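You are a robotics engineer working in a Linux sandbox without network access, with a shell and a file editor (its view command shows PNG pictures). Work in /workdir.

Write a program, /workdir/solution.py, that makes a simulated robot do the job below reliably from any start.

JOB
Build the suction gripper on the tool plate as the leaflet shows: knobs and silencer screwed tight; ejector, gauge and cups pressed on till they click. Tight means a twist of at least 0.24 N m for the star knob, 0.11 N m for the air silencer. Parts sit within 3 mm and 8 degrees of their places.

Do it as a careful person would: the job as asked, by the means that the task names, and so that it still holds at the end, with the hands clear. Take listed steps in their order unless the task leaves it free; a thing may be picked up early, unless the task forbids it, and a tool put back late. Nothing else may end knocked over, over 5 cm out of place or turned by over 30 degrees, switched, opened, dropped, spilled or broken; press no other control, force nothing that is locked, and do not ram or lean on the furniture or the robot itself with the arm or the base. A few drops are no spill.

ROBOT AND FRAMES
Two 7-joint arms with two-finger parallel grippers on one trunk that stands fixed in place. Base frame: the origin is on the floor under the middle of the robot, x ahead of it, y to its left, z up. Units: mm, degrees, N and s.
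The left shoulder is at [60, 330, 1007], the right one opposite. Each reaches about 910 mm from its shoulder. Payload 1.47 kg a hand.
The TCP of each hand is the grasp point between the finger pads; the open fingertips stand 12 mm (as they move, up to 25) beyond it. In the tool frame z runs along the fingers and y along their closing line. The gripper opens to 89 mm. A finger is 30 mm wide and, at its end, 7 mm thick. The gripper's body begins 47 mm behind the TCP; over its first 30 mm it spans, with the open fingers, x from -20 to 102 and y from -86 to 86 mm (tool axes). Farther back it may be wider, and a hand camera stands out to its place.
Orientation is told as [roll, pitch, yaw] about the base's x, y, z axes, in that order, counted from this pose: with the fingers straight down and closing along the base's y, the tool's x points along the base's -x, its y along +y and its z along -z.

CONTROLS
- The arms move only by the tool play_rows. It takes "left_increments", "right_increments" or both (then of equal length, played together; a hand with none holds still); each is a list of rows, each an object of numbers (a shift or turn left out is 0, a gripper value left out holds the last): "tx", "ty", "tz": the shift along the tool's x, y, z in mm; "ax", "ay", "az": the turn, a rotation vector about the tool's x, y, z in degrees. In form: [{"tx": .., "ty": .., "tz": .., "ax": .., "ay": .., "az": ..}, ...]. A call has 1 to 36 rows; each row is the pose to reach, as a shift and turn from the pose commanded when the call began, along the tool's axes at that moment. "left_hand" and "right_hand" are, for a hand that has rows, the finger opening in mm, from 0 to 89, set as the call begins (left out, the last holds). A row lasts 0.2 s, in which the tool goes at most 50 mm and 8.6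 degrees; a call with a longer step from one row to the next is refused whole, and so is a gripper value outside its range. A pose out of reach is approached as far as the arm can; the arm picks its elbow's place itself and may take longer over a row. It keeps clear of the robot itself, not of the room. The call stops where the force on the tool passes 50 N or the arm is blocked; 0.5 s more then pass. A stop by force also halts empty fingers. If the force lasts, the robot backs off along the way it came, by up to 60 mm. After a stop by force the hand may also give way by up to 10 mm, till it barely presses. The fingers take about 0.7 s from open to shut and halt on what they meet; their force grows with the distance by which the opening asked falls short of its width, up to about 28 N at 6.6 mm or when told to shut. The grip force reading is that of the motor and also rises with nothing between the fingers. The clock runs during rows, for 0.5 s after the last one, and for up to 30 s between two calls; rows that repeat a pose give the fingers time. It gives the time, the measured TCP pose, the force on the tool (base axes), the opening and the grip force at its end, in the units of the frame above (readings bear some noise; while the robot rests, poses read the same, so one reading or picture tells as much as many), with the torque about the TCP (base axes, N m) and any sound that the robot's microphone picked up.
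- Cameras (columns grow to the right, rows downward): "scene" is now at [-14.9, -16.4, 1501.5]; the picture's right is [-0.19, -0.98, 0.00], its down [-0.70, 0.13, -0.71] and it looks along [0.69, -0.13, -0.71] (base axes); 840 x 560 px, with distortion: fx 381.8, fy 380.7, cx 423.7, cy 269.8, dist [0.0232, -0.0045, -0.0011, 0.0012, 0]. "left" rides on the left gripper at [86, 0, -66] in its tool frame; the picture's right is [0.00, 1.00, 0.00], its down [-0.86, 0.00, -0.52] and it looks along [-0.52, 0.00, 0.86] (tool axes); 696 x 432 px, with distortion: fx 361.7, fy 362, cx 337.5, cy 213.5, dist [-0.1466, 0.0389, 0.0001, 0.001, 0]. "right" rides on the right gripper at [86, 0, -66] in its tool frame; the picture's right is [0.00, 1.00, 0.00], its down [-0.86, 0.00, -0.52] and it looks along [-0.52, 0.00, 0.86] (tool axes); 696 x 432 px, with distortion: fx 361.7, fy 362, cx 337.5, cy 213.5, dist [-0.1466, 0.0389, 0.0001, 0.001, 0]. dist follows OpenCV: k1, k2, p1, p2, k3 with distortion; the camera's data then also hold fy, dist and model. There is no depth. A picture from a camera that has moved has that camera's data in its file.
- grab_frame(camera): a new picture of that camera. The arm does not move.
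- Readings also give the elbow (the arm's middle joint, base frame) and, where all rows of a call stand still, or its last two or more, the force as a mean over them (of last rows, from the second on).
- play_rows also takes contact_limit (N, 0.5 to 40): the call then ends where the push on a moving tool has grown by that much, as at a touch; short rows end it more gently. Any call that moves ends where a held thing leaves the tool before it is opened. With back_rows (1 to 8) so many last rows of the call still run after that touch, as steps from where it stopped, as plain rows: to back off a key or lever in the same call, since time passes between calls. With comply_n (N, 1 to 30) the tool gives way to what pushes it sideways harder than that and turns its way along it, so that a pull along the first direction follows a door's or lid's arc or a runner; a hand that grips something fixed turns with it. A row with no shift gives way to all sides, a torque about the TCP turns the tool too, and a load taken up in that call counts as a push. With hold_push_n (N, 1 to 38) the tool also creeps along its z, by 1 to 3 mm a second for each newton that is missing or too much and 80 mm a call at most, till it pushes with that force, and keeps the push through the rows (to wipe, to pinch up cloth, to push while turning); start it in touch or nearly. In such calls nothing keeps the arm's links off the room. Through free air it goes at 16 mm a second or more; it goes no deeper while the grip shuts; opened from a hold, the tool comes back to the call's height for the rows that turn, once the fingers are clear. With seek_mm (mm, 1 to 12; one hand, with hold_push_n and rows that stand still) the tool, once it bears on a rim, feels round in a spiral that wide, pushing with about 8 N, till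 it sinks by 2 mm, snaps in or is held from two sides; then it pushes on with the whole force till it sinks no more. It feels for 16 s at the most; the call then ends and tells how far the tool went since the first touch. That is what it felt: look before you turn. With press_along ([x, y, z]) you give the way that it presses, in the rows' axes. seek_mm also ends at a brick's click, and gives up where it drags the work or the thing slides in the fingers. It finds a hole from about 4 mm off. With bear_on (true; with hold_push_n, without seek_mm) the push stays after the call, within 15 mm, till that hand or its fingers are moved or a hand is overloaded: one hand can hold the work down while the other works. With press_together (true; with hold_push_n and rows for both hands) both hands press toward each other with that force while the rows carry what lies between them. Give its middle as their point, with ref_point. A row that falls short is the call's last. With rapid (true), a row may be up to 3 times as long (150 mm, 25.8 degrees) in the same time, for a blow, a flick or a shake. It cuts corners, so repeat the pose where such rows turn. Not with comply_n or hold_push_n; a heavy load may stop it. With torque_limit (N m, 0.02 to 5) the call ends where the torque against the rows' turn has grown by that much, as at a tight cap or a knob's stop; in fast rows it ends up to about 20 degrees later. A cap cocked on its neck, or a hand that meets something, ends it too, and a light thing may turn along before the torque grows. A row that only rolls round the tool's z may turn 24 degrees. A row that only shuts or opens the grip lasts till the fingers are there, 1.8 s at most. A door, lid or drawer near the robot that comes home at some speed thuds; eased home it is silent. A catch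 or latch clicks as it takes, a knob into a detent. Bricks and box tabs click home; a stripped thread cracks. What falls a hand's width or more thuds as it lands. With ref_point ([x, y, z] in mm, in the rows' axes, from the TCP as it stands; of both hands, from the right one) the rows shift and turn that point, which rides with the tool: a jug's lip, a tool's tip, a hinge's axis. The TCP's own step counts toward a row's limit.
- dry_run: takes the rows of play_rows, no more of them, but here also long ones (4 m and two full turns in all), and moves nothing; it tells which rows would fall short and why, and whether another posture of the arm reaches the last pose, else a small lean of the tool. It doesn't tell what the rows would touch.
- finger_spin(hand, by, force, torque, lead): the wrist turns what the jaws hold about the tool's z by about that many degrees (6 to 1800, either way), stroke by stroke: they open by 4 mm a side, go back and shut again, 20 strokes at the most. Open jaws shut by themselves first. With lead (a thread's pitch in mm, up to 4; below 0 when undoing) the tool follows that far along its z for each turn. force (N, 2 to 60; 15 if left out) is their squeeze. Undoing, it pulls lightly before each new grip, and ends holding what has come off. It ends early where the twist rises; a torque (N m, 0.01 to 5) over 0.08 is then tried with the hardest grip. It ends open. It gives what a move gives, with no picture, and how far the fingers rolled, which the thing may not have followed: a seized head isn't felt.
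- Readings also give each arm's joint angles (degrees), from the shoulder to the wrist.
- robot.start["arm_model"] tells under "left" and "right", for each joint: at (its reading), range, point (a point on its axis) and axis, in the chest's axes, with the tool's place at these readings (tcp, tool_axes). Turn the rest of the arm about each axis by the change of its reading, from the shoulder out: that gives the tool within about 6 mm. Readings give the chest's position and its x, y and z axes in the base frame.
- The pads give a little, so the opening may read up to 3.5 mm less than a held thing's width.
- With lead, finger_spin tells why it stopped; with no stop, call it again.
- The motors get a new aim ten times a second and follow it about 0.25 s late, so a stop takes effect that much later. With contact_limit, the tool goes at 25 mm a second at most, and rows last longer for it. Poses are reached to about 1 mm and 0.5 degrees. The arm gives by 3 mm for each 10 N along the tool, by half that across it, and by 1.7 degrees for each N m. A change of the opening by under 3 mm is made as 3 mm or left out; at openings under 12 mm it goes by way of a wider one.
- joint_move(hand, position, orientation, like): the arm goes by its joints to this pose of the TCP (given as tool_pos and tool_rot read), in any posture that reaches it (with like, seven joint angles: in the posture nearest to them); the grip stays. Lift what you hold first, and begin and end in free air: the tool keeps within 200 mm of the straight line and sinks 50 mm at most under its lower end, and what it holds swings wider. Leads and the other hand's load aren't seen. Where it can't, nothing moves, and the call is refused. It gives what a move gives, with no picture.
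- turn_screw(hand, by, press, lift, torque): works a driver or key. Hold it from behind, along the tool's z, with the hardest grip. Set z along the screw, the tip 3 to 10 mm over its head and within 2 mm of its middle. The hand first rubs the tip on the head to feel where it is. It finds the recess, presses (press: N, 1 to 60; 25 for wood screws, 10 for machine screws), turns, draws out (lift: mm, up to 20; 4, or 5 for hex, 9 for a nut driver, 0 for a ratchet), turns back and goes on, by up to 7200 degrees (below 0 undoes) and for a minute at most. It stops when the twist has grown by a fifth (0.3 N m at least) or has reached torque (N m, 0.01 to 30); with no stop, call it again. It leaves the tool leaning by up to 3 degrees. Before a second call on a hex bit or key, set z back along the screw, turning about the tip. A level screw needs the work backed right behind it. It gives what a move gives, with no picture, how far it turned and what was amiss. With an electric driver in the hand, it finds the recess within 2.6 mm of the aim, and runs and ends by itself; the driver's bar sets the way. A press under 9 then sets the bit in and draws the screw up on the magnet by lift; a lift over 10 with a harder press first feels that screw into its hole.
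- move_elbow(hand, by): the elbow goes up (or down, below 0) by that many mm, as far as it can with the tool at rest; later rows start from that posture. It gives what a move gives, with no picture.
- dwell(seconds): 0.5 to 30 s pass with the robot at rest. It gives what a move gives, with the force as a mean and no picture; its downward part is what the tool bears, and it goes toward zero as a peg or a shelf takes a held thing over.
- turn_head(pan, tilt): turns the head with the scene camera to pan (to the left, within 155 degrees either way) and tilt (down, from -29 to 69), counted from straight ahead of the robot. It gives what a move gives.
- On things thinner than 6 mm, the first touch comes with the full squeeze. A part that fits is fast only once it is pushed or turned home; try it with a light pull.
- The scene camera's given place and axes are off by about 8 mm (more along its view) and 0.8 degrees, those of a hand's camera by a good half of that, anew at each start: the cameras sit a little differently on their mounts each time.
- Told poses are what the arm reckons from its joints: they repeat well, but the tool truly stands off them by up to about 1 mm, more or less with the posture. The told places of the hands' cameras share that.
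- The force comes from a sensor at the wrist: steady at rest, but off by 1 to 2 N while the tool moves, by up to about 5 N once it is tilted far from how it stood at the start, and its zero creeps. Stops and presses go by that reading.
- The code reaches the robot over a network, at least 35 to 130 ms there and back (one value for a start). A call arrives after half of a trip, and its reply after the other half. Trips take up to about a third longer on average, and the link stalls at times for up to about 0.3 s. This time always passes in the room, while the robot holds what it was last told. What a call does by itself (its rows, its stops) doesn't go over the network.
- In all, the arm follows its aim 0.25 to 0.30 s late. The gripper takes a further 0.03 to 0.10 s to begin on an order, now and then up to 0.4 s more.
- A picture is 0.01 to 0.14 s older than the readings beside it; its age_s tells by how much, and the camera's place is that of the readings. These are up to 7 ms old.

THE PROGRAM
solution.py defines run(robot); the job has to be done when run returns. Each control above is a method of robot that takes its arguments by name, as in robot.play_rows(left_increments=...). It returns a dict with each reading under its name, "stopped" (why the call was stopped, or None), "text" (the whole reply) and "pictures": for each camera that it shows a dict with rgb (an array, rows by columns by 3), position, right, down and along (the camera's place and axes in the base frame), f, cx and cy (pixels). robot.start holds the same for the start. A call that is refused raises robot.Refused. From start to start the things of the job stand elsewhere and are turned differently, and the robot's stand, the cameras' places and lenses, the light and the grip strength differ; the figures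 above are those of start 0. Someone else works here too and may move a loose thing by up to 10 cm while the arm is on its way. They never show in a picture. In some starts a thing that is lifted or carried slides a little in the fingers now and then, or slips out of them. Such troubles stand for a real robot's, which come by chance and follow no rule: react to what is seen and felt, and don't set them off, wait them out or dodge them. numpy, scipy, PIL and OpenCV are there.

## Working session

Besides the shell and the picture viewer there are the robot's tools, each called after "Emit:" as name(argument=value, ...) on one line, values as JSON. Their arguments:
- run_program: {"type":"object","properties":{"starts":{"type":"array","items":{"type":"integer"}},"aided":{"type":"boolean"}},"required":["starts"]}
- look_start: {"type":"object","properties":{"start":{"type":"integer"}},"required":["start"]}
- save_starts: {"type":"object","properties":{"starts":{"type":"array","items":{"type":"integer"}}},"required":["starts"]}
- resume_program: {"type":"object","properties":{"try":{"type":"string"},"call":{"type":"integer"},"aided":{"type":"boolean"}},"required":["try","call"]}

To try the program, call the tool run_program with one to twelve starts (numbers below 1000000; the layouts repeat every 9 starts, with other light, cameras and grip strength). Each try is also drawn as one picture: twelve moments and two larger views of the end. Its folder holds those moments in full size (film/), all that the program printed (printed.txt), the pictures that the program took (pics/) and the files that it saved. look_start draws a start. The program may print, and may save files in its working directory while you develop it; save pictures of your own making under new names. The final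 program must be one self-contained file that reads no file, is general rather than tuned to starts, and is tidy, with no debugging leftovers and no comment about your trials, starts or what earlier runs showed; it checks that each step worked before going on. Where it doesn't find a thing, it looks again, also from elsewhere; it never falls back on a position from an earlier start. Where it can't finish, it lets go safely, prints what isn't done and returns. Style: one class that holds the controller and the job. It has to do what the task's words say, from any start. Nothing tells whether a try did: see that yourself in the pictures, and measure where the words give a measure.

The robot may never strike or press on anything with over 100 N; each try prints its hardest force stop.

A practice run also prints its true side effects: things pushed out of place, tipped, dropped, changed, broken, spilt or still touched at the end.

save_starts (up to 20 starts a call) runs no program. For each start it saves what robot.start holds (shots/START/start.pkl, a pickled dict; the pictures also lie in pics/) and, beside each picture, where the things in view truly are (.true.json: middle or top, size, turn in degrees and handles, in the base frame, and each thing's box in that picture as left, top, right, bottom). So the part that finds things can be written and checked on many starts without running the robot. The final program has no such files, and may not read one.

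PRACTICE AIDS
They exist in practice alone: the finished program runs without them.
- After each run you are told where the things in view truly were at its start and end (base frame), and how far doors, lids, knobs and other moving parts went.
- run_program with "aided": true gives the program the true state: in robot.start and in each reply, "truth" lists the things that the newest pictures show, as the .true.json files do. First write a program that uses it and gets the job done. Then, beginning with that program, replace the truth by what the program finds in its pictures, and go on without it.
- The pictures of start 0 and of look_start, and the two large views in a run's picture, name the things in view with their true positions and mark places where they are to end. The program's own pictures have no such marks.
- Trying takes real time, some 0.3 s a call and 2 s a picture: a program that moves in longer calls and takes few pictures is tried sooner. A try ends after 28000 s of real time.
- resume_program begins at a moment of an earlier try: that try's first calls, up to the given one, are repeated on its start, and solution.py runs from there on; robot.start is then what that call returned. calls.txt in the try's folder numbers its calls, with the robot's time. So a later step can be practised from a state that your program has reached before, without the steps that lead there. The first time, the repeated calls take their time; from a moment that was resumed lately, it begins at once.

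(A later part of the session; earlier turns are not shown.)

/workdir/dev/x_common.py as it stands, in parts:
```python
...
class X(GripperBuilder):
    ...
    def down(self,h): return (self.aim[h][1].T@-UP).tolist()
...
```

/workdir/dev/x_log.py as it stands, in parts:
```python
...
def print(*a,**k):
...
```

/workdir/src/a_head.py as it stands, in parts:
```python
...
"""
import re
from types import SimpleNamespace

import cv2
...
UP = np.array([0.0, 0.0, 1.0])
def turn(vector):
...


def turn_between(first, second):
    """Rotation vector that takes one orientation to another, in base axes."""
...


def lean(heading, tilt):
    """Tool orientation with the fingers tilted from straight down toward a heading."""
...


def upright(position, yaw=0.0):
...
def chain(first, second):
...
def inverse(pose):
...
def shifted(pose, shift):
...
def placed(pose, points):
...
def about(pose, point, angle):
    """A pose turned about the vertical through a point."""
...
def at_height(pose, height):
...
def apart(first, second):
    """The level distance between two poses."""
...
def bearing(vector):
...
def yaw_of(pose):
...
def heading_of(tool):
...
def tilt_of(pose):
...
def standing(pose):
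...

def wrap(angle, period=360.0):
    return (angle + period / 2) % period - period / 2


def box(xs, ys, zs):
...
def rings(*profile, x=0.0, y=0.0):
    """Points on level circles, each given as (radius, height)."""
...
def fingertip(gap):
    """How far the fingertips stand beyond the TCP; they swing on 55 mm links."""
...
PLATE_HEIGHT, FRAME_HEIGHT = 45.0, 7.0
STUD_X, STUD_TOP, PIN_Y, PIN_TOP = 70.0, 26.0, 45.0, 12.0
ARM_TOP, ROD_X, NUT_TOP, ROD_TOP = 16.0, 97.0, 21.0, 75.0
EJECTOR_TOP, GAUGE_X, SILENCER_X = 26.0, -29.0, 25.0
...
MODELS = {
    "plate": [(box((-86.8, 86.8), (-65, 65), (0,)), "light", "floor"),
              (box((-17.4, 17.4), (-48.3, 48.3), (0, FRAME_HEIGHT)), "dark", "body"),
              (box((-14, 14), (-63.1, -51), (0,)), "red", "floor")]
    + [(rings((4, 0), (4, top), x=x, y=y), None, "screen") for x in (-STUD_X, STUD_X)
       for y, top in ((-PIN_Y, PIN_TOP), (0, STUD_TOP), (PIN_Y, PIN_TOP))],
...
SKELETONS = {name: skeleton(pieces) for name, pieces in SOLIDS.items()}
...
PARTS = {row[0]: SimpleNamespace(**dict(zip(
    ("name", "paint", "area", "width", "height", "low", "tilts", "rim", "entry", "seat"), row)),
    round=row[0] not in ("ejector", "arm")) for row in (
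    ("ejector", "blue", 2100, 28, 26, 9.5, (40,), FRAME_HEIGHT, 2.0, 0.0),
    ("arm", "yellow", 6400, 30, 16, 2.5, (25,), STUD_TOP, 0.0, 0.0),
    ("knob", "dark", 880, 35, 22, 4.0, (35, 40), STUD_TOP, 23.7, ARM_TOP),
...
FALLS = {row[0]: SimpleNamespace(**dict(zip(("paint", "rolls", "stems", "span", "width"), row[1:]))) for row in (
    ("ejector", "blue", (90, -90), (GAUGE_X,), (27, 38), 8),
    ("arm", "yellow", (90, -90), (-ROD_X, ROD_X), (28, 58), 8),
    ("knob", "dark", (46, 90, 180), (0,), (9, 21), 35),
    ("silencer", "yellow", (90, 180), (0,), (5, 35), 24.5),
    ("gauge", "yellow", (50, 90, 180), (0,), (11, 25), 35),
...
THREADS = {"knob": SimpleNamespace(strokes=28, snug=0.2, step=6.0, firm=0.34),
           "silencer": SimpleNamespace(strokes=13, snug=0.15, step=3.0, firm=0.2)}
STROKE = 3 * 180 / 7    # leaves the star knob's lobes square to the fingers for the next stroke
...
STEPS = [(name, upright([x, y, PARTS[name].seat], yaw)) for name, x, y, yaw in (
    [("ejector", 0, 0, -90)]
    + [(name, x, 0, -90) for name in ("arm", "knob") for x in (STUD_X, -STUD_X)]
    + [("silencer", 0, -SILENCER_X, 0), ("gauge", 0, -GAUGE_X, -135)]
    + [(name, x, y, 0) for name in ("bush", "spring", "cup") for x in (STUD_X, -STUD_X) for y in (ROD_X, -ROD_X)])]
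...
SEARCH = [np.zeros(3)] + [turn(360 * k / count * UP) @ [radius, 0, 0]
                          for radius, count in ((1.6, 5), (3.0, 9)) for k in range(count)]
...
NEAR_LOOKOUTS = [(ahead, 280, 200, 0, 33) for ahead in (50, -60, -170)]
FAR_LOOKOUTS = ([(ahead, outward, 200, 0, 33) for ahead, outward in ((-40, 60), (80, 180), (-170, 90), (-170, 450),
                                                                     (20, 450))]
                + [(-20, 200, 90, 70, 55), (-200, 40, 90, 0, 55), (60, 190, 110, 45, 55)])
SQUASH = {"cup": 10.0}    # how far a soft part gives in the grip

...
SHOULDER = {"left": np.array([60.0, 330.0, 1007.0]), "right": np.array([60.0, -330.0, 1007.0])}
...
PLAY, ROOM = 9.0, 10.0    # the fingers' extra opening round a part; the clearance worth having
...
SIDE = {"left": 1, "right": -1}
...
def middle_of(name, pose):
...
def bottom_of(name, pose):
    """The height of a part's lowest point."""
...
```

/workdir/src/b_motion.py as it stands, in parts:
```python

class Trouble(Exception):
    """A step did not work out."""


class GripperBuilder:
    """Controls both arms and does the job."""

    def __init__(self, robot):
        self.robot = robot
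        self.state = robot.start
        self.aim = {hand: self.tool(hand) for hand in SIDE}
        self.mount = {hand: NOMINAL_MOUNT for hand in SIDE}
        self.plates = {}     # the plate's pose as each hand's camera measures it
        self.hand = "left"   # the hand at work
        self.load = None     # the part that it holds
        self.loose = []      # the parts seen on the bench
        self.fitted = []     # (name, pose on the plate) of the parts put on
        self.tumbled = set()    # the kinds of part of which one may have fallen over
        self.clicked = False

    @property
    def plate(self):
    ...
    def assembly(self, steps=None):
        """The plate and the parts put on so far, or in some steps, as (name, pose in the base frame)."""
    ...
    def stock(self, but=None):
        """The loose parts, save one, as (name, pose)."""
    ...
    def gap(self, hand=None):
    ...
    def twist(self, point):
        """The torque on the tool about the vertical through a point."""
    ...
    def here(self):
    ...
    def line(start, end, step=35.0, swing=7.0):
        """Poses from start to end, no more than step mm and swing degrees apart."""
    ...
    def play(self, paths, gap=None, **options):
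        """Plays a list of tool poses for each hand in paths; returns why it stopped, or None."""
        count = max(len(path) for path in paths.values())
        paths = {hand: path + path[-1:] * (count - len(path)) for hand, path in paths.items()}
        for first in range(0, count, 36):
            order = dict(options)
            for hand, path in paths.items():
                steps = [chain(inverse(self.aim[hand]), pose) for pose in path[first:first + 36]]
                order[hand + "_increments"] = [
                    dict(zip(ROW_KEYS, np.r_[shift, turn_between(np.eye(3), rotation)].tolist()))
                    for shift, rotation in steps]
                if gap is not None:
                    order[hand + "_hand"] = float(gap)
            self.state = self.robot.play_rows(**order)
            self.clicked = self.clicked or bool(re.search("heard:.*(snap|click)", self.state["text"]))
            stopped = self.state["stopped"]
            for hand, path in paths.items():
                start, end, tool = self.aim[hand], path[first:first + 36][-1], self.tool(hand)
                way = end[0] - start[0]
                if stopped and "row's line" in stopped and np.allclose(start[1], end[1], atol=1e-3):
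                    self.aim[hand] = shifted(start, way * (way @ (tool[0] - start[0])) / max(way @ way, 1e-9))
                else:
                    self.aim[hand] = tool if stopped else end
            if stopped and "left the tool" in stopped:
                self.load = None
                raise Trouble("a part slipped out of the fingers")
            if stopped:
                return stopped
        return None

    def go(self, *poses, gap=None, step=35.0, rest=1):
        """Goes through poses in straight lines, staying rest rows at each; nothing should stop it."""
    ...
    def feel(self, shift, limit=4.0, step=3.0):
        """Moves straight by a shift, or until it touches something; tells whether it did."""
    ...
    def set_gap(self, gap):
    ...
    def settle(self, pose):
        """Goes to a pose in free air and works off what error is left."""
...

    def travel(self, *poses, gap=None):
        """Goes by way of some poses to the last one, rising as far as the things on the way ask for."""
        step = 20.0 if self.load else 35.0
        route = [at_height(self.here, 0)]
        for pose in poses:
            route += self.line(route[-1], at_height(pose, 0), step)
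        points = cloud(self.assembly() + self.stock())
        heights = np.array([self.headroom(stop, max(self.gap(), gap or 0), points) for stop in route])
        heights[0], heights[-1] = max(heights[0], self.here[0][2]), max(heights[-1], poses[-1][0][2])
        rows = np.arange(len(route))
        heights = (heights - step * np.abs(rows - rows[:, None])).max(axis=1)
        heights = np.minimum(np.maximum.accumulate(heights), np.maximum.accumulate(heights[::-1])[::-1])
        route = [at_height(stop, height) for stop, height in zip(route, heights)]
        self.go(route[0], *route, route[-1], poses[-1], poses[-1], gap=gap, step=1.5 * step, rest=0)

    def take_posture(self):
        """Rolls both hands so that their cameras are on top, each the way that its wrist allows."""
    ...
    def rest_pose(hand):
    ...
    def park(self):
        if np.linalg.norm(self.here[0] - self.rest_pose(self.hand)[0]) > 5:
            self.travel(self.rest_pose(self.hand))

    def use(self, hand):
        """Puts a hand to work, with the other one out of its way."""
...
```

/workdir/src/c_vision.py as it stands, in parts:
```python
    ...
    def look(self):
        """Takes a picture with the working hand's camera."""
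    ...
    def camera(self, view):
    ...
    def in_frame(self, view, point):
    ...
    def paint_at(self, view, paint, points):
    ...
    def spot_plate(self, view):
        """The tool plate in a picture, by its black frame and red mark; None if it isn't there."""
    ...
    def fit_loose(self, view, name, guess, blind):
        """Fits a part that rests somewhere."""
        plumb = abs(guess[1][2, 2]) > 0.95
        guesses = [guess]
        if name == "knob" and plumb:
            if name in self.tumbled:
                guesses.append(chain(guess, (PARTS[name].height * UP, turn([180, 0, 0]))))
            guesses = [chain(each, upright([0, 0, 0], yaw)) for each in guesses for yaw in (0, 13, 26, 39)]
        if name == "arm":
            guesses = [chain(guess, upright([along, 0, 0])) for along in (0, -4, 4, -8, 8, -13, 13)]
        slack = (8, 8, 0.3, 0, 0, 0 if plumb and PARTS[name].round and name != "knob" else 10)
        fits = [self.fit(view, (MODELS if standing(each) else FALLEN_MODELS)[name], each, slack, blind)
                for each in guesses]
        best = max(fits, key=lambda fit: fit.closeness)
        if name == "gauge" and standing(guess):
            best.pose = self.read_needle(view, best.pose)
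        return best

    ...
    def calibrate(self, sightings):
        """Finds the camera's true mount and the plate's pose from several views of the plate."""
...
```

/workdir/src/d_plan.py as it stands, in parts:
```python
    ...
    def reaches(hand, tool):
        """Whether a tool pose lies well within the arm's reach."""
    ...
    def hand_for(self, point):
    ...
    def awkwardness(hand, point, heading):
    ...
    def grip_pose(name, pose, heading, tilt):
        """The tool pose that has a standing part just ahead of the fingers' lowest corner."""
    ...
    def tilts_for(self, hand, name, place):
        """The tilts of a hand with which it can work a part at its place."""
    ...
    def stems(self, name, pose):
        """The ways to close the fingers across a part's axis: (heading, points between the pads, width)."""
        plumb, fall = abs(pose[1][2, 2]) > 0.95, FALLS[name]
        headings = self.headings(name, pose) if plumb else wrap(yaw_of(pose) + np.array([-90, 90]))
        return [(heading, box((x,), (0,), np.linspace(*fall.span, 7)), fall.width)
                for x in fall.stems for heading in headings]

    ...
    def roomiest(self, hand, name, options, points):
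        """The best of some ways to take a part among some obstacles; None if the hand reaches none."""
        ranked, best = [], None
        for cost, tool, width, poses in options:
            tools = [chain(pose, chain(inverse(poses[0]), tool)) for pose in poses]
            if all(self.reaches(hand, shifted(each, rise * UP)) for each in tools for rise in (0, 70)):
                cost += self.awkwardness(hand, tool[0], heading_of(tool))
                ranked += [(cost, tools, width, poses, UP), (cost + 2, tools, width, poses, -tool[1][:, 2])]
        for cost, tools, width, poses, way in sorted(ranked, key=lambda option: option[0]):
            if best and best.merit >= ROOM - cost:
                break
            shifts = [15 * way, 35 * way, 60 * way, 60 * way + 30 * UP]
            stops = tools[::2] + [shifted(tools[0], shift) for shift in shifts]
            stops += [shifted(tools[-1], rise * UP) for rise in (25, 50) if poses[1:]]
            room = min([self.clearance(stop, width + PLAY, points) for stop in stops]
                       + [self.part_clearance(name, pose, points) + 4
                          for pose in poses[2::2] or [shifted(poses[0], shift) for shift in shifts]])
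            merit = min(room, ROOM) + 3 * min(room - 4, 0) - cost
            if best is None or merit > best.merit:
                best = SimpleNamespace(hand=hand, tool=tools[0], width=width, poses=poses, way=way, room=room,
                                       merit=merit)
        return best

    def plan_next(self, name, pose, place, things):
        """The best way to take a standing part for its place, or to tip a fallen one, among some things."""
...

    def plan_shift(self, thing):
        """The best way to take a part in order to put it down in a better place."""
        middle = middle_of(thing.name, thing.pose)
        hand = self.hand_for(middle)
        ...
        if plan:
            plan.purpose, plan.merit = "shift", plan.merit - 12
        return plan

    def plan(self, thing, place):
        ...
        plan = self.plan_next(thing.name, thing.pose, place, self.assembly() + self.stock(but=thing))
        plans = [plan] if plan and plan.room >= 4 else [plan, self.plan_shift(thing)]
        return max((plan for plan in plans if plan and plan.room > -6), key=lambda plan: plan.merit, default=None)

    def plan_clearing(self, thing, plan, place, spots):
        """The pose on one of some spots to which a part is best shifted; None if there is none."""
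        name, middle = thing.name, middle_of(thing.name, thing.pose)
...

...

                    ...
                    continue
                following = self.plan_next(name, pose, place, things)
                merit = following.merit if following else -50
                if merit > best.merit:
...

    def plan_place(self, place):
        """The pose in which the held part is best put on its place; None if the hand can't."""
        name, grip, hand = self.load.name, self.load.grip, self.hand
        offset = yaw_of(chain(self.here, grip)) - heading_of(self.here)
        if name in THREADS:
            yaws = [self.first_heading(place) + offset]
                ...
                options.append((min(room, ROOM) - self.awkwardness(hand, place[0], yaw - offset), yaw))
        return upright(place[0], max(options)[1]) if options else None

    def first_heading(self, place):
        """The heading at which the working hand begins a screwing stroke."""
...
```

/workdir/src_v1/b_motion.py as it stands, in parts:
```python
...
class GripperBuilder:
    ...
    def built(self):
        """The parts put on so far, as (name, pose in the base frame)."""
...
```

```bash
cd /workdir; cat > src/e_find.py <<'EOF'

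    # ---------------------------------------------------------------- finding

    def find_plate(self):
        """Looks for the tool plate, then views it from several sides to measure it and the camera."""
        side = SIDE[self.hand]
        for x, y in ((650, 110), (650, -40), (520, 110), (650, 260), (760, 160), (520, -40)):
            self.go((np.array([x, y * side, 990.0]), lean(-20 * side, 31)), rest=2)
            view = self.look()
            first = self.spot_plate(view)
            if first is None:
                continue
            sightings = [(view, first)]
            for offset, heading, tilt in (((-70, 0, 95), 0, 35), ((-10, 20, 115), -80, 45), ((-90, 0, 115), -25, 15),
                                          ((-40, 0, 115), -25, 50), ((-40, 50, 140), -40, 35)):
                pose = first.pose[0] + np.multiply(offset, (1, side, 1)), lean(heading * side, tilt)
                if len(sightings) < 5 and self.reaches(self.hand, pose):
                    self.go(pose, rest=2)
                    view = self.look()
                    fit = self.spot_plate(view)
                    sightings += [(view, fit)] * bool(fit)
            if len(sightings) >= 3 and self.calibrate(sightings) < 1:
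                return
        raise Impasse("the tool plate was not found")

    def notice(self, view):
        """Brings the list of loose parts, and the map of the bare bench, up to date with a picture."""
        for thing in list(self.loose):
            middle = middle_of(thing.name, thing.pose)
            if self.in_frame(view, middle):
                blind = self.blind(view, self.assembly() + self.stock(but=thing), bottom_of(thing.name, thing.pose))
                fit, sight = self.fit_loose(view, thing.name, thing.pose, blind), self.camera(view)[0] - middle
                if fit.seen >= 15 and fit.support > (0.65 if standing(fit.pose) else 0.55):
                    thing.pose = fit.pose
                elif fit.seen >= 15 and fit.support < 0.45 and np.linalg.norm(sight[:2]) < 0.85 * sight[2]:
                    self.forget(thing)
        for level, names in ((self.bench, set(self.missing())), (self.plate[0][2], self.tumbled)):
            for name, pose in self.spot(view, names & set(self.missing()), level, self.assembly() + self.stock()):
                middle = middle_of(name, pose)
                if level == self.bench or np.all(np.abs(placed(inverse(self.plate), middle)[:2]) < (95, 73)):
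                    self.loose.append(Thing(name, pose))
        shades = [self.paint_at(view, "bright", placed(self.plate, SPOTS + aside)) for aside in rings((25, 0))[::6]]
        self.bare |= np.abs(np.array(shades) - 1).max(axis=0) < 0.12

    def forget(self, thing):
        self.loose.remove(thing)
        self.clue = middle_of(thing.name, thing.pose)

    def missing(self):
        """How many parts of each kind are neither put on, nor held, nor seen lying about."""
        held = [self.load.name] if self.load else []
        return (Counter(name for name, _ in STEPS)
                - Counter([name for name, _ in self.fitted + self.stock()] + held))

    def view_of(self, point, distance):
        """A picture of a point from as straight above as the hand can reach."""
        position, axes = self.mount[self.hand]
        for tilt in (33, 45, 57):
            rotation = lean(bearing(point - SHOULDER[self.hand]), tilt)
            tool = point - rotation @ (position + distance * axes[:, 2]), rotation
            if self.reaches(self.hand, tool):
                break
        self.travel(tool, gap=89, land=False)
        return self.look()

    def survey(self, lookout):
        ahead, outward, up, inward, tilt = lookout
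        pose = self.plate[0] + (ahead, outward * SIDE[self.hand], up), lean(-inward * SIDE[self.hand], tilt)
        if self.reaches(self.hand, pose):
            self.travel(pose, gap=89, land=False)
            self.notice(self.look())

    def look_for_missing(self):
        """Looks where a part that is unaccounted for has last been."""
        if self.missing() - self.written_off and self.clue is not None:
            clue = np.r_[self.clue[:2], self.bench]
            self.use(self.hand_for(clue))
            self.notice(self.view_of(clue, 290))

    def take_stock(self):
        """Searches the bench till all parts are accounted for, or there is nowhere left to look from."""
        self.look_for_missing()
        for lookouts in (NEAR_LOOKOUTS, FAR_LOOKOUTS):
            for hand in sorted(SIDE, key=self.hand.__ne__):
                for lookout in lookouts:
                    if not self.missing() - self.written_off:
                        return
                    self.tumbled |= set(self.missing())
                    self.use(hand)
                    self.survey(lookout)
        self.written_off = self.missing()

    def measure(self, view, place):
        """Where a place on the plate truly is, as a picture shows the plate, ejector and arms round it."""
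        model = [(placed(chain(inverse(place), pose), points), paint, role) for name, pose in self.assembly()
                 if name == "plate" or not PARTS[name].round for points, paint, role in MODELS[name]]
        others = [(name, pose) for name, pose in self.assembly()[1:] if PARTS[name].round] + self.stock()
        if self.load:
            others.append((self.load.name, chain(view.tool, self.load.grip)))
        fit = self.fit(view, model, place, (1.5, 1.5, 1, 0, 0, 0.5), self.blind(view, others, self.plate[0][2]), 3)
        trusted = fit.seen >= 40 and fit.support > 0.6 and apart(fit.pose, place) < 1.5
        return at_height(fit.pose, place[0][2]) if trusted else place

    def locate_arm(self):
        """The pose on the plate of the arm put on last: exactly that of a set of pins if it is seated there."""
        view = self.view_of(self.plate[0], 270)
        blind = self.blind(view, self.assembly()[1:-1], self.plate[0][2] + EJECTOR_TOP)
        seats = [spot for name, spot in STEPS[len(self.fitted) - 1:] if name == "arm"]
        fit = max((self.fit(view, MODELS["arm"], chain(self.plate, shifted(seat, rise * UP)), (3, 3, 6, 3, 3, 3), blind)
                   for seat in seats for rise in (0, 12, 24)), key=lambda fit: fit.closeness)
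        if fit.support < 0.6:
            self.fitted.pop()
            self.tumbled.add("arm")
            raise Trouble("the arm is not on its pins")
        pose = chain(inverse(self.plate), fit.pose)
        pose = next((seat for seat in seats if apart(seat, pose) < 3 and pose[0][2] < 4 and tilt_of(pose) < 3), pose)
        self.fitted[-1] = ("arm", pose)
        return pose
EOF
cat > src/f_carry.py <<'EOF'

    # ---------------------------------------------------------------- taking and bringing

    def fetch(self, name, place):
        """Finds a part of one kind and picks it up, after standing it up or moving it clear if need be."""
        for _ in range(12):
            if not any(thing.name == name for thing in self.loose):
                self.written_off.pop(name, None)
            self.take_stock()
            plans = [(self.plan(thing, place), thing) for thing in self.loose if thing.name == name]
            plan, thing = max((pair for pair in plans if pair[0]), key=lambda pair: pair[0].merit, default=(None, None))
            if plan is None:
                break
            if self.handle(thing, plan, lambda: self.plan(thing, place)):
                return
        raise Impasse(f"no {name} was found that could be picked up")

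    def make_room(self):
        """Moves away the parts that would be hard to get at once the arms are on."""
        self.take_stock()
        for thing in [thing for thing in self.loose if PARTS[thing.name].round and apart(thing.pose, self.plate) < 220]:
            last = max(index for index, (name, _) in enumerate(STEPS) if name == thing.name)
            *things, (_, place) = self.assembly(STEPS[:last + 1])
            later = self.plan_next(thing.name, thing.pose, place, things)
            if thing in self.loose and not (later and later.room >= 3):
                plan = self.plan_shift(thing, place)
                if plan and plan.room > 0:
                    self.handle(thing, plan, lambda: self.plan_shift(thing, place))
                    self.take_stock()

    def handle(self, thing, plan, replan):
        """Has a close look at a part and carries out the plan for it; tells whether it is now held."""
        self.use(plan.hand)
        self.travel(shifted(plan.tool, 60 * plan.way + 25 * UP), gap=89, land=False)
        self.notice(self.look())
        plan = replan() if thing in self.loose else None
        if plan is None or plan.hand != self.hand:
            return False
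        goal = self.plan_clearing(thing, plan) if plan.purpose == "shift" else thing.pose
        if goal is None or not self.pick_up(thing, plan):
            self.balked.append(plan.tool)
            return False
        if plan.purpose == "tip":
            tool = chain(inverse(plan.poses[0]), self.here)
            self.go(*[shifted(chain(pose, tool), 3 * UP) for pose in plan.poses], rest=0)
            self.put_down(UP)
            return False
        if plan.purpose == "take":
            self.check_load(self.look())
        if plan.way[2] < 1:
            self.go(shifted(self.here, 60 * plan.way))
        if plan.purpose == "shift":
            self.set_down(goal, UP)
        return plan.purpose == "take"

    def pick_up(self, thing, plan):
        """Approaches a part, looking again on the way, and takes hold of it; tells whether that worked."""
        name, expected = thing.name, thing.pose
        above = shifted(plan.tool, 60 * plan.way)
        self.travel(above, gap=plan.width + PLAY)
        self.settle(shifted(plan.tool, 45 * plan.way))
        self.notice(self.look())
        middle = middle_of(name, expected)
        shift = middle_of(name, thing.pose) - middle
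        if thing in self.loose and np.linalg.norm(shift) < 4 and standing(thing.pose) == standing(expected):
            angle = 0 if PARTS[name].round and plumb(expected) else wrap(yaw_of(thing.pose) - yaw_of(expected))
            plan.poses = [shifted(about(pose, middle, angle), shift) for pose in plan.poses]
            self.go(shifted(about(self.here, middle, angle), shift))
            if self.grasp(name, thing.pose, plan.width, plan.way, plan.purpose == "take"):
                self.forget(thing)
                return True
        self.go(above)
        return False

    def grasp(self, name, pose, width, way, exact):
        """Goes in from 45 mm away and shuts the fingers on a part; backs off if it isn't there."""
        start = self.here
        if not self.feel(-45 * way, limit=6, step=6):
            self.set_gap(0)
            if (width - SQUASH.get(name, 0) - 3.5 if exact else 0.4 * width) < self.gap() < width + 2.5:
                if exact and name == "cup":
                    pose = upright(pose[0], heading_of(self.here))
                grip = chain(inverse(self.tool()), pose)
                grip = (grip[0] * (1, 0, 1), grip[1]) if exact else grip
                self.load = SimpleNamespace(name=name, grip=grip, gap=self.gap(), home=pose, way=way, bias=None)
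                return True
            self.set_gap(width + PLAY)
        self.go(start)
        return False

    def check_load(self, view):
        """Measures how the part lies in the fingers; a large one also shows whether it has slid down."""
        load, part = self.load, PARTS[self.load.name]
        if self.gap() < load.gap - 4:
            raise self.slipped()
        model, pose, blind = MODELS[part.name], chain(view.tool, load.grip), self.blind(view)
        if part.name == "cup":
            model = [(rings((24, 39.5)) * (1, min(1, (self.gap() + 3.6) / 48), 1), "dark", "body")]
        swing = 3 if part.name == "knob" else 0 if part.round else 1
        if part.width >= 28:
            fit = max((self.fit(view, model, shifted(pose, -drop * UP), (2, 2, 4, 0, 0, swing), blind, 5)
                       for drop in (0, 5)), key=lambda fit: fit.closeness)
            sag = (pose[0] - fit.pose[0])[2]
            if load.bias is None:
                load.bias = np.clip(sag, -1.5, 1.5)
            elif fit.support > 0.6 and sag - load.bias > 1.8:
                pose = shifted(pose, (load.bias - sag) * UP)
        fit = self.fit(view, model, pose, (2, 2, 0, 0, 0, swing), blind, 5)
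        load.grip = chain(inverse(view.tool), fit.pose if fit.support > 0.6 else pose)
        return fit

    def bring(self, place):
        """Carries the held part to just over its place; returns that place as seen from there."""
        part, grip = PARTS[self.load.name], self.load.grip
        over = (part.rim - part.seat + 4) * UP
        place = self.plan_place(part.name, grip, place)
        goal = shifted(chain(place, inverse(grip)), over + 14 * UP)
        beyond = max(placed(chain(stop, grip), SKELETONS[part.name])[:, 0].max()
                     for stop in [self.here] + self.line(self.here, goal)) - self.plate[0][0] - LEAFLET_AHEAD
        self.travel(*[shifted(self.here, (-beyond, 0, 0))] * int(beyond > 0), goal)
        view = self.look()
        self.check_load(view)
        place = self.measure(view, place)
        self.settle(shifted(chain(place, inverse(self.load.grip)), over + 4 * (part.width < 28) * UP))
        return place

    def let_go(self, way=UP):
        """Opens the fingers a little and draws back."""
        self.clue = chain(self.tool(), self.load.grip)[0] if self.load else self.clue
        self.set_gap(min(self.gap() + SQUASH.get(self.load and self.load.name, 0) + PLAY + 1, 89))
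        self.load = None
        self.go(shifted(self.here, 50 * way))

    def put_down(self, way):
        """Lowers the held part till it rests on something, and lets go of it."""
        self.feel(-20 * UP)
        self.let_go(way)

    def set_down(self, pose, way):
        tool = chain(pose, inverse(self.load.grip))
        self.travel(shifted(tool, 10 * UP + 60 * (way[2] < 1) * way))
        self.go(shifted(tool, 10 * UP))
        self.put_down(way)
EOF
cat > src/g_join.py <<'EOF'

    # ---------------------------------------------------------------- joining

    def rise(self, place, grips):
        """How high the load stands over its place; grips tells its pose in each hand that holds it."""
        return float(np.mean([chain(self.tool(hand), grip)[0][2] for hand, grip in grips.items()]) - place[0][2])

    def lower(self, place, grips):
        """Lowers the load till it touches or is a little past its place; returns how high it then stands."""
        shift = -(self.rise(place, grips) + 3) * UP
        self.play({hand: self.line(self.aim[hand], shifted(self.aim[hand], shift), 3) for hand in grips},
                  contact_limit=6)
        return self.rise(place, grips)

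    def engage(self, part, place, grips):
        """Lowers the load, trying again a little aside where it lands on a rim.

        It has found its way when it sinks past the rim, or is guided to the same point from two sides.
        """
        starts, landings = dict(self.aim), []
        for offset in SEARCH:
            if landings:
                rise = max(5 + self.tool()[0][2] - starts[self.hand][0][2], 0)
                poses = {hand: shifted(starts[hand], offset + rise * UP) for hand in grips}
                self.play({hand: [at_height(self.aim[hand], pose[0][2]), pose, pose] for hand, pose in poses.items()})
            sunk = part.rim - part.seat - self.lower(place, grips)
            if sunk > min(2, 0.45 * (part.rim - part.entry)) or any(apart(self.tool(), old) < 0.8 for old in landings):
                return
            landings.append(self.tool())
        raise Trouble(f"the {part.name} did not find its way in")

    def slide_home(self, part, place, grips):
        """Lowers a loose-fitting load all the way, wiggling it under a light push wherever it catches."""
        rise = self.rise(place, grips)
        for attempt in range(1, 7):
            if rise < 1.8:
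                return
            starts, swing = dict(self.aim), 0 if part.round else 0.5 + 0.25 * attempt
            self.play({hand: [shifted(about(start, place[0], swing * np.sin(phase / 2)),
                                      (np.cos(phase), np.sin(phase), -5)) for phase in np.linspace(0, 4 * np.pi, 21)]
                       + [shifted(start, -5 * UP)] * 2 for hand, start in starts.items()})
            before, rise = rise, self.rise(place, grips)
            if before - rise < 1.5:
                self.play({hand: [start] * 2 for hand, start in starts.items()})
                if rise < 8:    # it is home, having slid down in the fingers
                    return
            else:
                rise = self.lower(place, grips)
        raise Trouble(f"the {part.name} did not slide home")

    def push(self, force, zero):
        """One step toward pushing straight down with a force, and with none sideways."""
        error = self.force() - zero - force * UP
        self.go(shifted(self.here, np.clip(error * (0.15, 0.15, 0.7), -4, 4)), rest=2)
        return self.force()[2] - zero[2]

    def press_home(self, part, place, grips, zero):
        """Presses harder and harder till the load clicks; with no click it has to be home and bear a light pull."""
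        force = 5.0
        for _ in range(20):
            if self.clicked or force > 30 or self.rise(place, grips) < -6:
                break
            force = self.push(force + 5, zero)
        for _ in range(10):
            if np.linalg.norm(self.force() - zero) < 2.5:
                break
            self.push(0, zero)
        if not (self.rise(place, grips) < 8 if self.clicked else self.rise(place, grips) < 2 and self.feel(10 * UP)):
            raise Trouble(f"the {part.name} did not click home")

    def screw_home(self, part, place):
        """Turns the held part on its stud, stroke by stroke, till it is tight."""
        thread, tilt = THREADS[part.name], self.tilts_for(self.hand, part.name, place)[0]
        place = at_height(chain(self.tool(), self.load.grip), place[0][2])
        axis, start = place[0], self.grip_pose(part.name, place, self.first_heading(place), tilt)

        def arc(pose, first, last):
            return [about(pose, axis, angle) for angle in np.linspace(first, last, 11)[1:]]

        self.go(shifted(self.here, -3 * UP))
        self.play({self.hand: arc(self.here, 0, -STROKE)}, torque_limit=2 * thread.snug)
        self.load, self.clue, slow, firm = None, axis, 0, 0
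        for _ in range(thread.strokes + 15):
            self.strokes += 1
            angle = wrap(heading_of(self.here) - heading_of(start))
            back = self.line(self.here, about(start, axis, angle)) + arc(start, angle, 0)
            self.play({self.hand: [self.here] * 2 + back}, part.width + 10)
            zero = self.twist(axis)
            self.set_gap(0)
            if self.gap() < part.width - 4:
                raise Trouble(f"the {part.name} is no longer on its stud")
            if not slow:
                if self.play({self.hand: arc(start, 0, -STROKE)}, torque_limit=thread.snug):
                    slow, firm = 2, 0
                continue
            slow -= 1
            for angle in np.arange(thread.step, STROKE, thread.step):
                self.go(about(start, axis, -angle))
                firm += self.twist(axis) - zero >= thread.firm
                if firm >= 4:
                    if self.strokes < 0.7 * thread.strokes:
                        raise Trouble(f"the {part.name} jammed before it was home")
                    return
        raise Trouble(f"the {part.name} did not come tight")

    def regain(self, part, place):
        """Takes hold of a part that was last known at its place; returns that place, or None if it isn't there."""
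        if self.clue is None or np.linalg.norm((self.clue - place[0])[:2]) > 40 or not self.missing()[part.name]:
            return None
        self.use("left" if self.tilts_for("left", part.name, place) and place[0][1] > self.plate[0][1] - 60
                 else "right")
        tilt = self.tilts_for(self.hand, part.name, place)[0]
        grip = chain(inverse(self.grip_pose(part.name, place, 0 if part.round else yaw_of(place), tilt)), place)
        place = self.plan_place(part.name, grip, place)
        pose = shifted(place, (part.entry - part.seat) * UP)
        self.travel(shifted(chain(pose, inverse(grip)), 45 * UP), gap=part.width + PLAY + 4)
        if not self.grasp(part.name, pose, part.width, UP, True):
            return None
        self.load.home = None
        return place

    def put_on(self, name, spot):
        """Fetches a part and fixes it at a spot on the plate."""
        part, self.clicked = PARTS[name], False
        place = self.regain(part, chain(self.plate, spot))
        zero = self.force()
        if place is None:
            self.fetch(name, chain(self.plate, spot))
            place = self.bring(chain(self.plate, spot))
            zero, self.clicked, self.strokes = self.force(), False, 0
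            self.engage(part, place, {self.hand: self.load.grip})
        if name in THREADS:
            self.screw_home(part, place)
        elif part.entry > part.seat:
            self.press_home(part, place, {self.hand: self.load.grip}, zero)
        else:
            self.slide_home(part, place, {self.hand: self.load.grip})
        self.fitted.append((name, spot))
        self.let_go()

    def pass_over(self, start, goal):
        """Takes the arm by its rods with both hands, lifts it and sets it on a set of pins."""
        grips = {}
        try:
            for hand, side in SIDE.items():
                self.hand = hand
                arm = chain(self.plate, start)
                rod = max((chain(arm, upright([x, 0, 30])) for x in (-ROD_X, ROD_X)), key=lambda rod: side * rod[0][1])
                rotation = lean(-25 * side, 30)
                offset = -turn(-25 * side * UP) @ [4, 0, 0] - rotation @ [-15, 0, fingertip(8)]
                self.travel((rod[0] + offset + 55 * UP, rotation), gap=30)
                self.settle((self.measure(self.look(), rod)[0] + offset, rotation))
                grips[hand] = chain(inverse(self.tool()), arm)
            self.play({hand: [self.aim[hand]] * 2 for hand in SIDE}, 0)
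            for pose in (at_height(start, 47), at_height(goal, 47), at_height(goal, STUD_TOP + 6)):
                ends = {hand: chain(chain(self.plates[hand], pose), inverse(grips[hand])) for hand in SIDE}
                if min(self.gap(hand) for hand in SIDE) < 4 or self.play(
                        {hand: self.line(self.aim[hand], end, 12) + [end] * 2 for hand, end in ends.items()}):
                    raise Trouble("the arm was not held by both hands")
            self.engage(PARTS["arm"], chain(self.plate, goal), grips)
            self.fitted[-1] = ("arm", goal)
            self.slide_home(PARTS["arm"], chain(self.plate, goal), grips)
        finally:
            self.play({hand: [self.aim[hand]] * 2 for hand in SIDE}, 30)
            self.play({hand: self.line(self.aim[hand], shifted(self.aim[hand], 90 * UP)) for hand in SIDE})
            self.use("left")

    def put_arm(self, spot):
        """One hand puts an arm on the near pins; both hands take it on to the far ones, or seat it if it hangs."""
        if len(self.fitted) == self.done:
            self.make_room()
            self.put_on("arm", STEPS[2][1])
        for _ in range(3):
            pose = self.locate_arm()
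            if pose is spot:
                return
            self.pass_over(pose, spot)
        raise Trouble("the arm is not seated")

    # ---------------------------------------------------------------- the job

    def prepare(self):
        self.take_posture()
        for hand in ("right", "left"):
            self.use(hand)
            self.find_plate()
            for lookout in NEAR_LOOKOUTS:
                self.survey(lookout)

    def recover(self):
        """Gets the hand free after a step has gone wrong; a part that it still holds goes back where it was."""
        try:
            if self.load and self.load.home:
                self.set_down(self.load.home, self.load.way)
                return
        except Trouble as trouble:
            print(f"Trouble: {trouble}.")
        self.let_go()

    def do_step(self, name, spot):
        for _ in range(6):
            try:
                if len(self.fitted) == self.done or name == "arm":
                    self.put_arm(spot) if name == "arm" else self.put_on(name, spot)
                return
            except Trouble as trouble:
                print(f"Trouble: {trouble}.")
                self.recover()
        raise Impasse(f"the {name} could not be put on")

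    def build(self):
        for name, spot in STEPS[self.done:]:
            self.do_step(name, spot)
            self.done += 1

    def work(self):
        """Does the job, or as much of it as can be done, and leaves both hands clear."""
        try:
            self.prepare()
            self.build()
            print("The suction gripper is built.")
        except (Impasse, Trouble) as trouble:
            left = Counter(name for name, _ in STEPS[self.done:])
            print(f"Stopped: {trouble}. Not put on:", ", ".join(f"{count} x {name}" for name, count in left.items()))
        try:
            self.park()
        except Trouble as trouble:
            print(f"The hand is not back at rest: {trouble}.")
EOF
cat > src/z_run.py <<'EOF'


def run(robot):
    GripperBuilder(robot).work()
EOF
rm src/e_job.py
python3 - <<'EOF'
import re
def sub(f,a,b,c=1):
    s=open(f).read(); assert s.count(a)>=1,(f,a); open(f,'w').write(s.replace(a,b) if c==0 else s.replace(a,b,c))
A='src/a_head.py';B='src/b_motion.py';C='src/c_vision.py';D='src/d_plan.py'
sub(A,'import re\n','import re\nfrom collections import Counter\n')
sub(A,'''def wrap(''','''def plumb(pose):
    return abs(pose[1][2, 2]) > 0.95


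def wrap(''')
sub(A,'''SQUASH = {''','''
# The spots on the bench, in the plate's frame, to which a part may be moved to make room round it.
SPOTS = box(range(-170, 31, 20), np.r_[-470:-129:20, 130:471:20], (-PLATE_HEIGHT,))
LEAFLET_AHEAD = 125.0     # nothing is carried past the plate farther ahead than this, where the leaflet stands
SQUASH = {''')
sub(B,'''class GripperBuilder:''','''class Impasse(Exception):
    """The job can't go on."""


class GripperBuilder:''')
sub(B,'''        self.hand = "left"   # the hand at work
        self.load = None     # the part that it holds
        self.loose = []      # the parts seen on the bench
        self.fitted = []     # (name, pose on the plate) of the parts put on
        self.tumbled = set()    # the kinds of part of which one may have fallen over
        self.clicked = False
''','''        self.hand = "right"             # the hand at work
        self.load = None                # the part that it holds
        self.loose = []                 # the parts seen lying about
        self.fitted = []                # (name, pose on the plate) of the parts put on
        self.done = 0                   # the number of steps finished
        self.clue = None                # where a part was last let go of, lost or missed
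        self.tumbled = set()            # the kinds of part of which one may have fallen over
        self.written_off = Counter()    # the parts that a full search has not found
        self.balked = []                # the tool poses at which taking a part has failed
        self.bare = np.zeros(len(SPOTS), bool)    # the spots where bare bench has been seen
        self.clicked, self.strokes = False, 0
''')
sub(B,'''        self.plates = {}     # the plate's''','''        self.plates = {}                # the plate's''')
sub(B,'''            self.state = self.robot.play_rows(**order)
''','''            try:
                self.state = self.robot.play_rows(**order)
            except self.robot.Refused as refusal:
                raise Trouble(f"a move was refused ({refusal})") from refusal
''')
sub(B,'''                self.load = None
                raise Trouble("a part slipped out of the fingers")
            if stopped:
                return stopped
        return None
''','''                raise self.slipped()
            if stopped:
                return stopped
        return None

    def slipped(self):
        """Takes note that the load has been lost; returns the trouble to raise."""
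        self.tumbled |= {self.load.name} if self.load else set()
        self.load, self.clue = None, self.tool()[0]
        return Trouble("a part slipped out of the fingers")
''')
sub(B,'''    def travel(self, *poses, gap=None):
        """Goes by way of some poses to the last one, rising as far as the things on the way ask for."""''','''    def travel(self, *poses, gap=None, land=True):
        """Goes by way of some poses to the last one, or over it, as high as the things on the way ask for."""''')
sub(B,'''        self.go(route[0], *route, route[-1], poses[-1], poses[-1], gap=gap, step=1.5 * step, rest=0)
''','''        if (gap or 0) > self.gap() + 3 and heights[0] > self.here[0][2] + 5:
            self.go(route[0])
        end = poses[-1] if land else route[-1]
        self.go(route[0], *route, route[-1], end, end, gap=gap, step=1.5 * step, rest=0)
''')
sub(B,'''        if np.linalg.norm(self.here[0] - self.rest_pose(self.hand)[0]) > 5:''','''        if self.hand in self.plates and np.linalg.norm(self.here[0] - self.rest_pose(self.hand)[0]) > 5:''')
sub(C,'''        plumb = abs(guess[1][2, 2]) > 0.95
        guesses = [guess]
        if name == "knob" and plumb:''','''        guesses = [guess]
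        if name == "knob" and plumb(guess):''')
sub(C,'0 if plumb and PARTS','0 if plumb(guess) and PARTS')
sub(D,'''        plumb, fall = abs(pose[1][2, 2]) > 0.95, FALLS[name]
        headings = self.headings(name, pose) if plumb else''','''        fall = FALLS[name]
        headings = self.headings(name, pose) if plumb(pose) else''')
sub(D,'''                cost += self.awkwardness(hand, tool[0], heading_of(tool))
''','''                cost += self.awkwardness(hand, tool[0], heading_of(tool)) + 8 * sum(
                    apart(tool, old) < 20 and np.linalg.norm(turn_between(old[1], tool[1])) < 25 for old in self.balked)
''')
sub(D,'''    def plan_shift(self, thing):
        """The best way to take a part in order to put it down in a better place."""''','''    def plan_shift(self, thing, place):
        """The best way to take a part that is wanted at a place in order to put it down on a better spot first."""''')
sub(D,'plan.purpose, plan.merit = "shift", plan.merit - 12','plan.purpose, plan.place, plan.merit = "shift", place, plan.merit - 12')
sub(D,'self.plan_shift(thing)]','self.plan_shift(thing, place)]')
sub(D,'''    def plan_clearing(self, thing, plan, place, spots):
        """The pose on one of some spots to which a part is best shifted; None if there is none."""''','''    def plan_clearing(self, thing, plan):
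        """The pose on the bare bench to which a part is best shifted; None if there is none."""
        spots = placed(self.plate, SPOTS[self.bare & (SIDE[self.hand] * SPOTS[:, 1] > 0)])''')
sub(D,'self.plan_next(name, pose, place, things)\n                merit','self.plan_next(name, pose, plan.place, things)\n                merit')
sub(D,'''    def plan_place(self, place):
        """The pose in which the held part is best put on its place; None if the hand can't."""
        name, grip, hand = self.load.name, self.load.grip, self.hand
        offset = yaw_of(chain(self.here, grip)) - heading_of(self.here)
''','''    def plan_place(self, name, grip, place):
        """The pose in which a part that is held with some grip is best put on its place."""
        hand, offset = self.hand, -heading_of(inverse(grip))
''')
sub(D,'''        return upright(place[0], max(options)[1]) if options else None''','''        if not options:
            raise Trouble(f"the {name} can't be brought to its place")
        return upright(place[0], max(options)[1])''')
sub(B,'''class Trouble(''','''class Thing:
    """A part that lies about."""

    def __init__(self, name, pose):
        self.name, self.pose = name, pose


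class Trouble(''')
EOF
cat src/[a-z]_*.py > /tmp/s.py; python3 -m pyflakes /tmp/s.py; python3 -c "exec(open('/tmp/s.py').read())"; wc -l /tmp/s.py; awk 'length>120' /tmp/s.py
```

```text
1534 /tmp/s.py
                     for wide, thick, front, back in ((15, 7, 0, 18), (15, 12, 18, 38), (17, 22, 38, 48), (18, 34, 48, 72))]
        return np.linalg.norm(flat) < 1.3 and np.all(np.abs(self.pixels(view, flat) / view.image.shape[1::-1] - 0.5) < 0.47)
        return float(min(np.max([low[0] - x, x - high[0], low[1] - y, y - high[1], low[2] - z, z - high[2]], axis=0).min()
        free = np.all([placed(pose, corners)[..., 2].min(axis=1) > bottom_of(name, pose) + 1.5 for pose in poses], axis=0)
python3.13: No module named pyflakes
```

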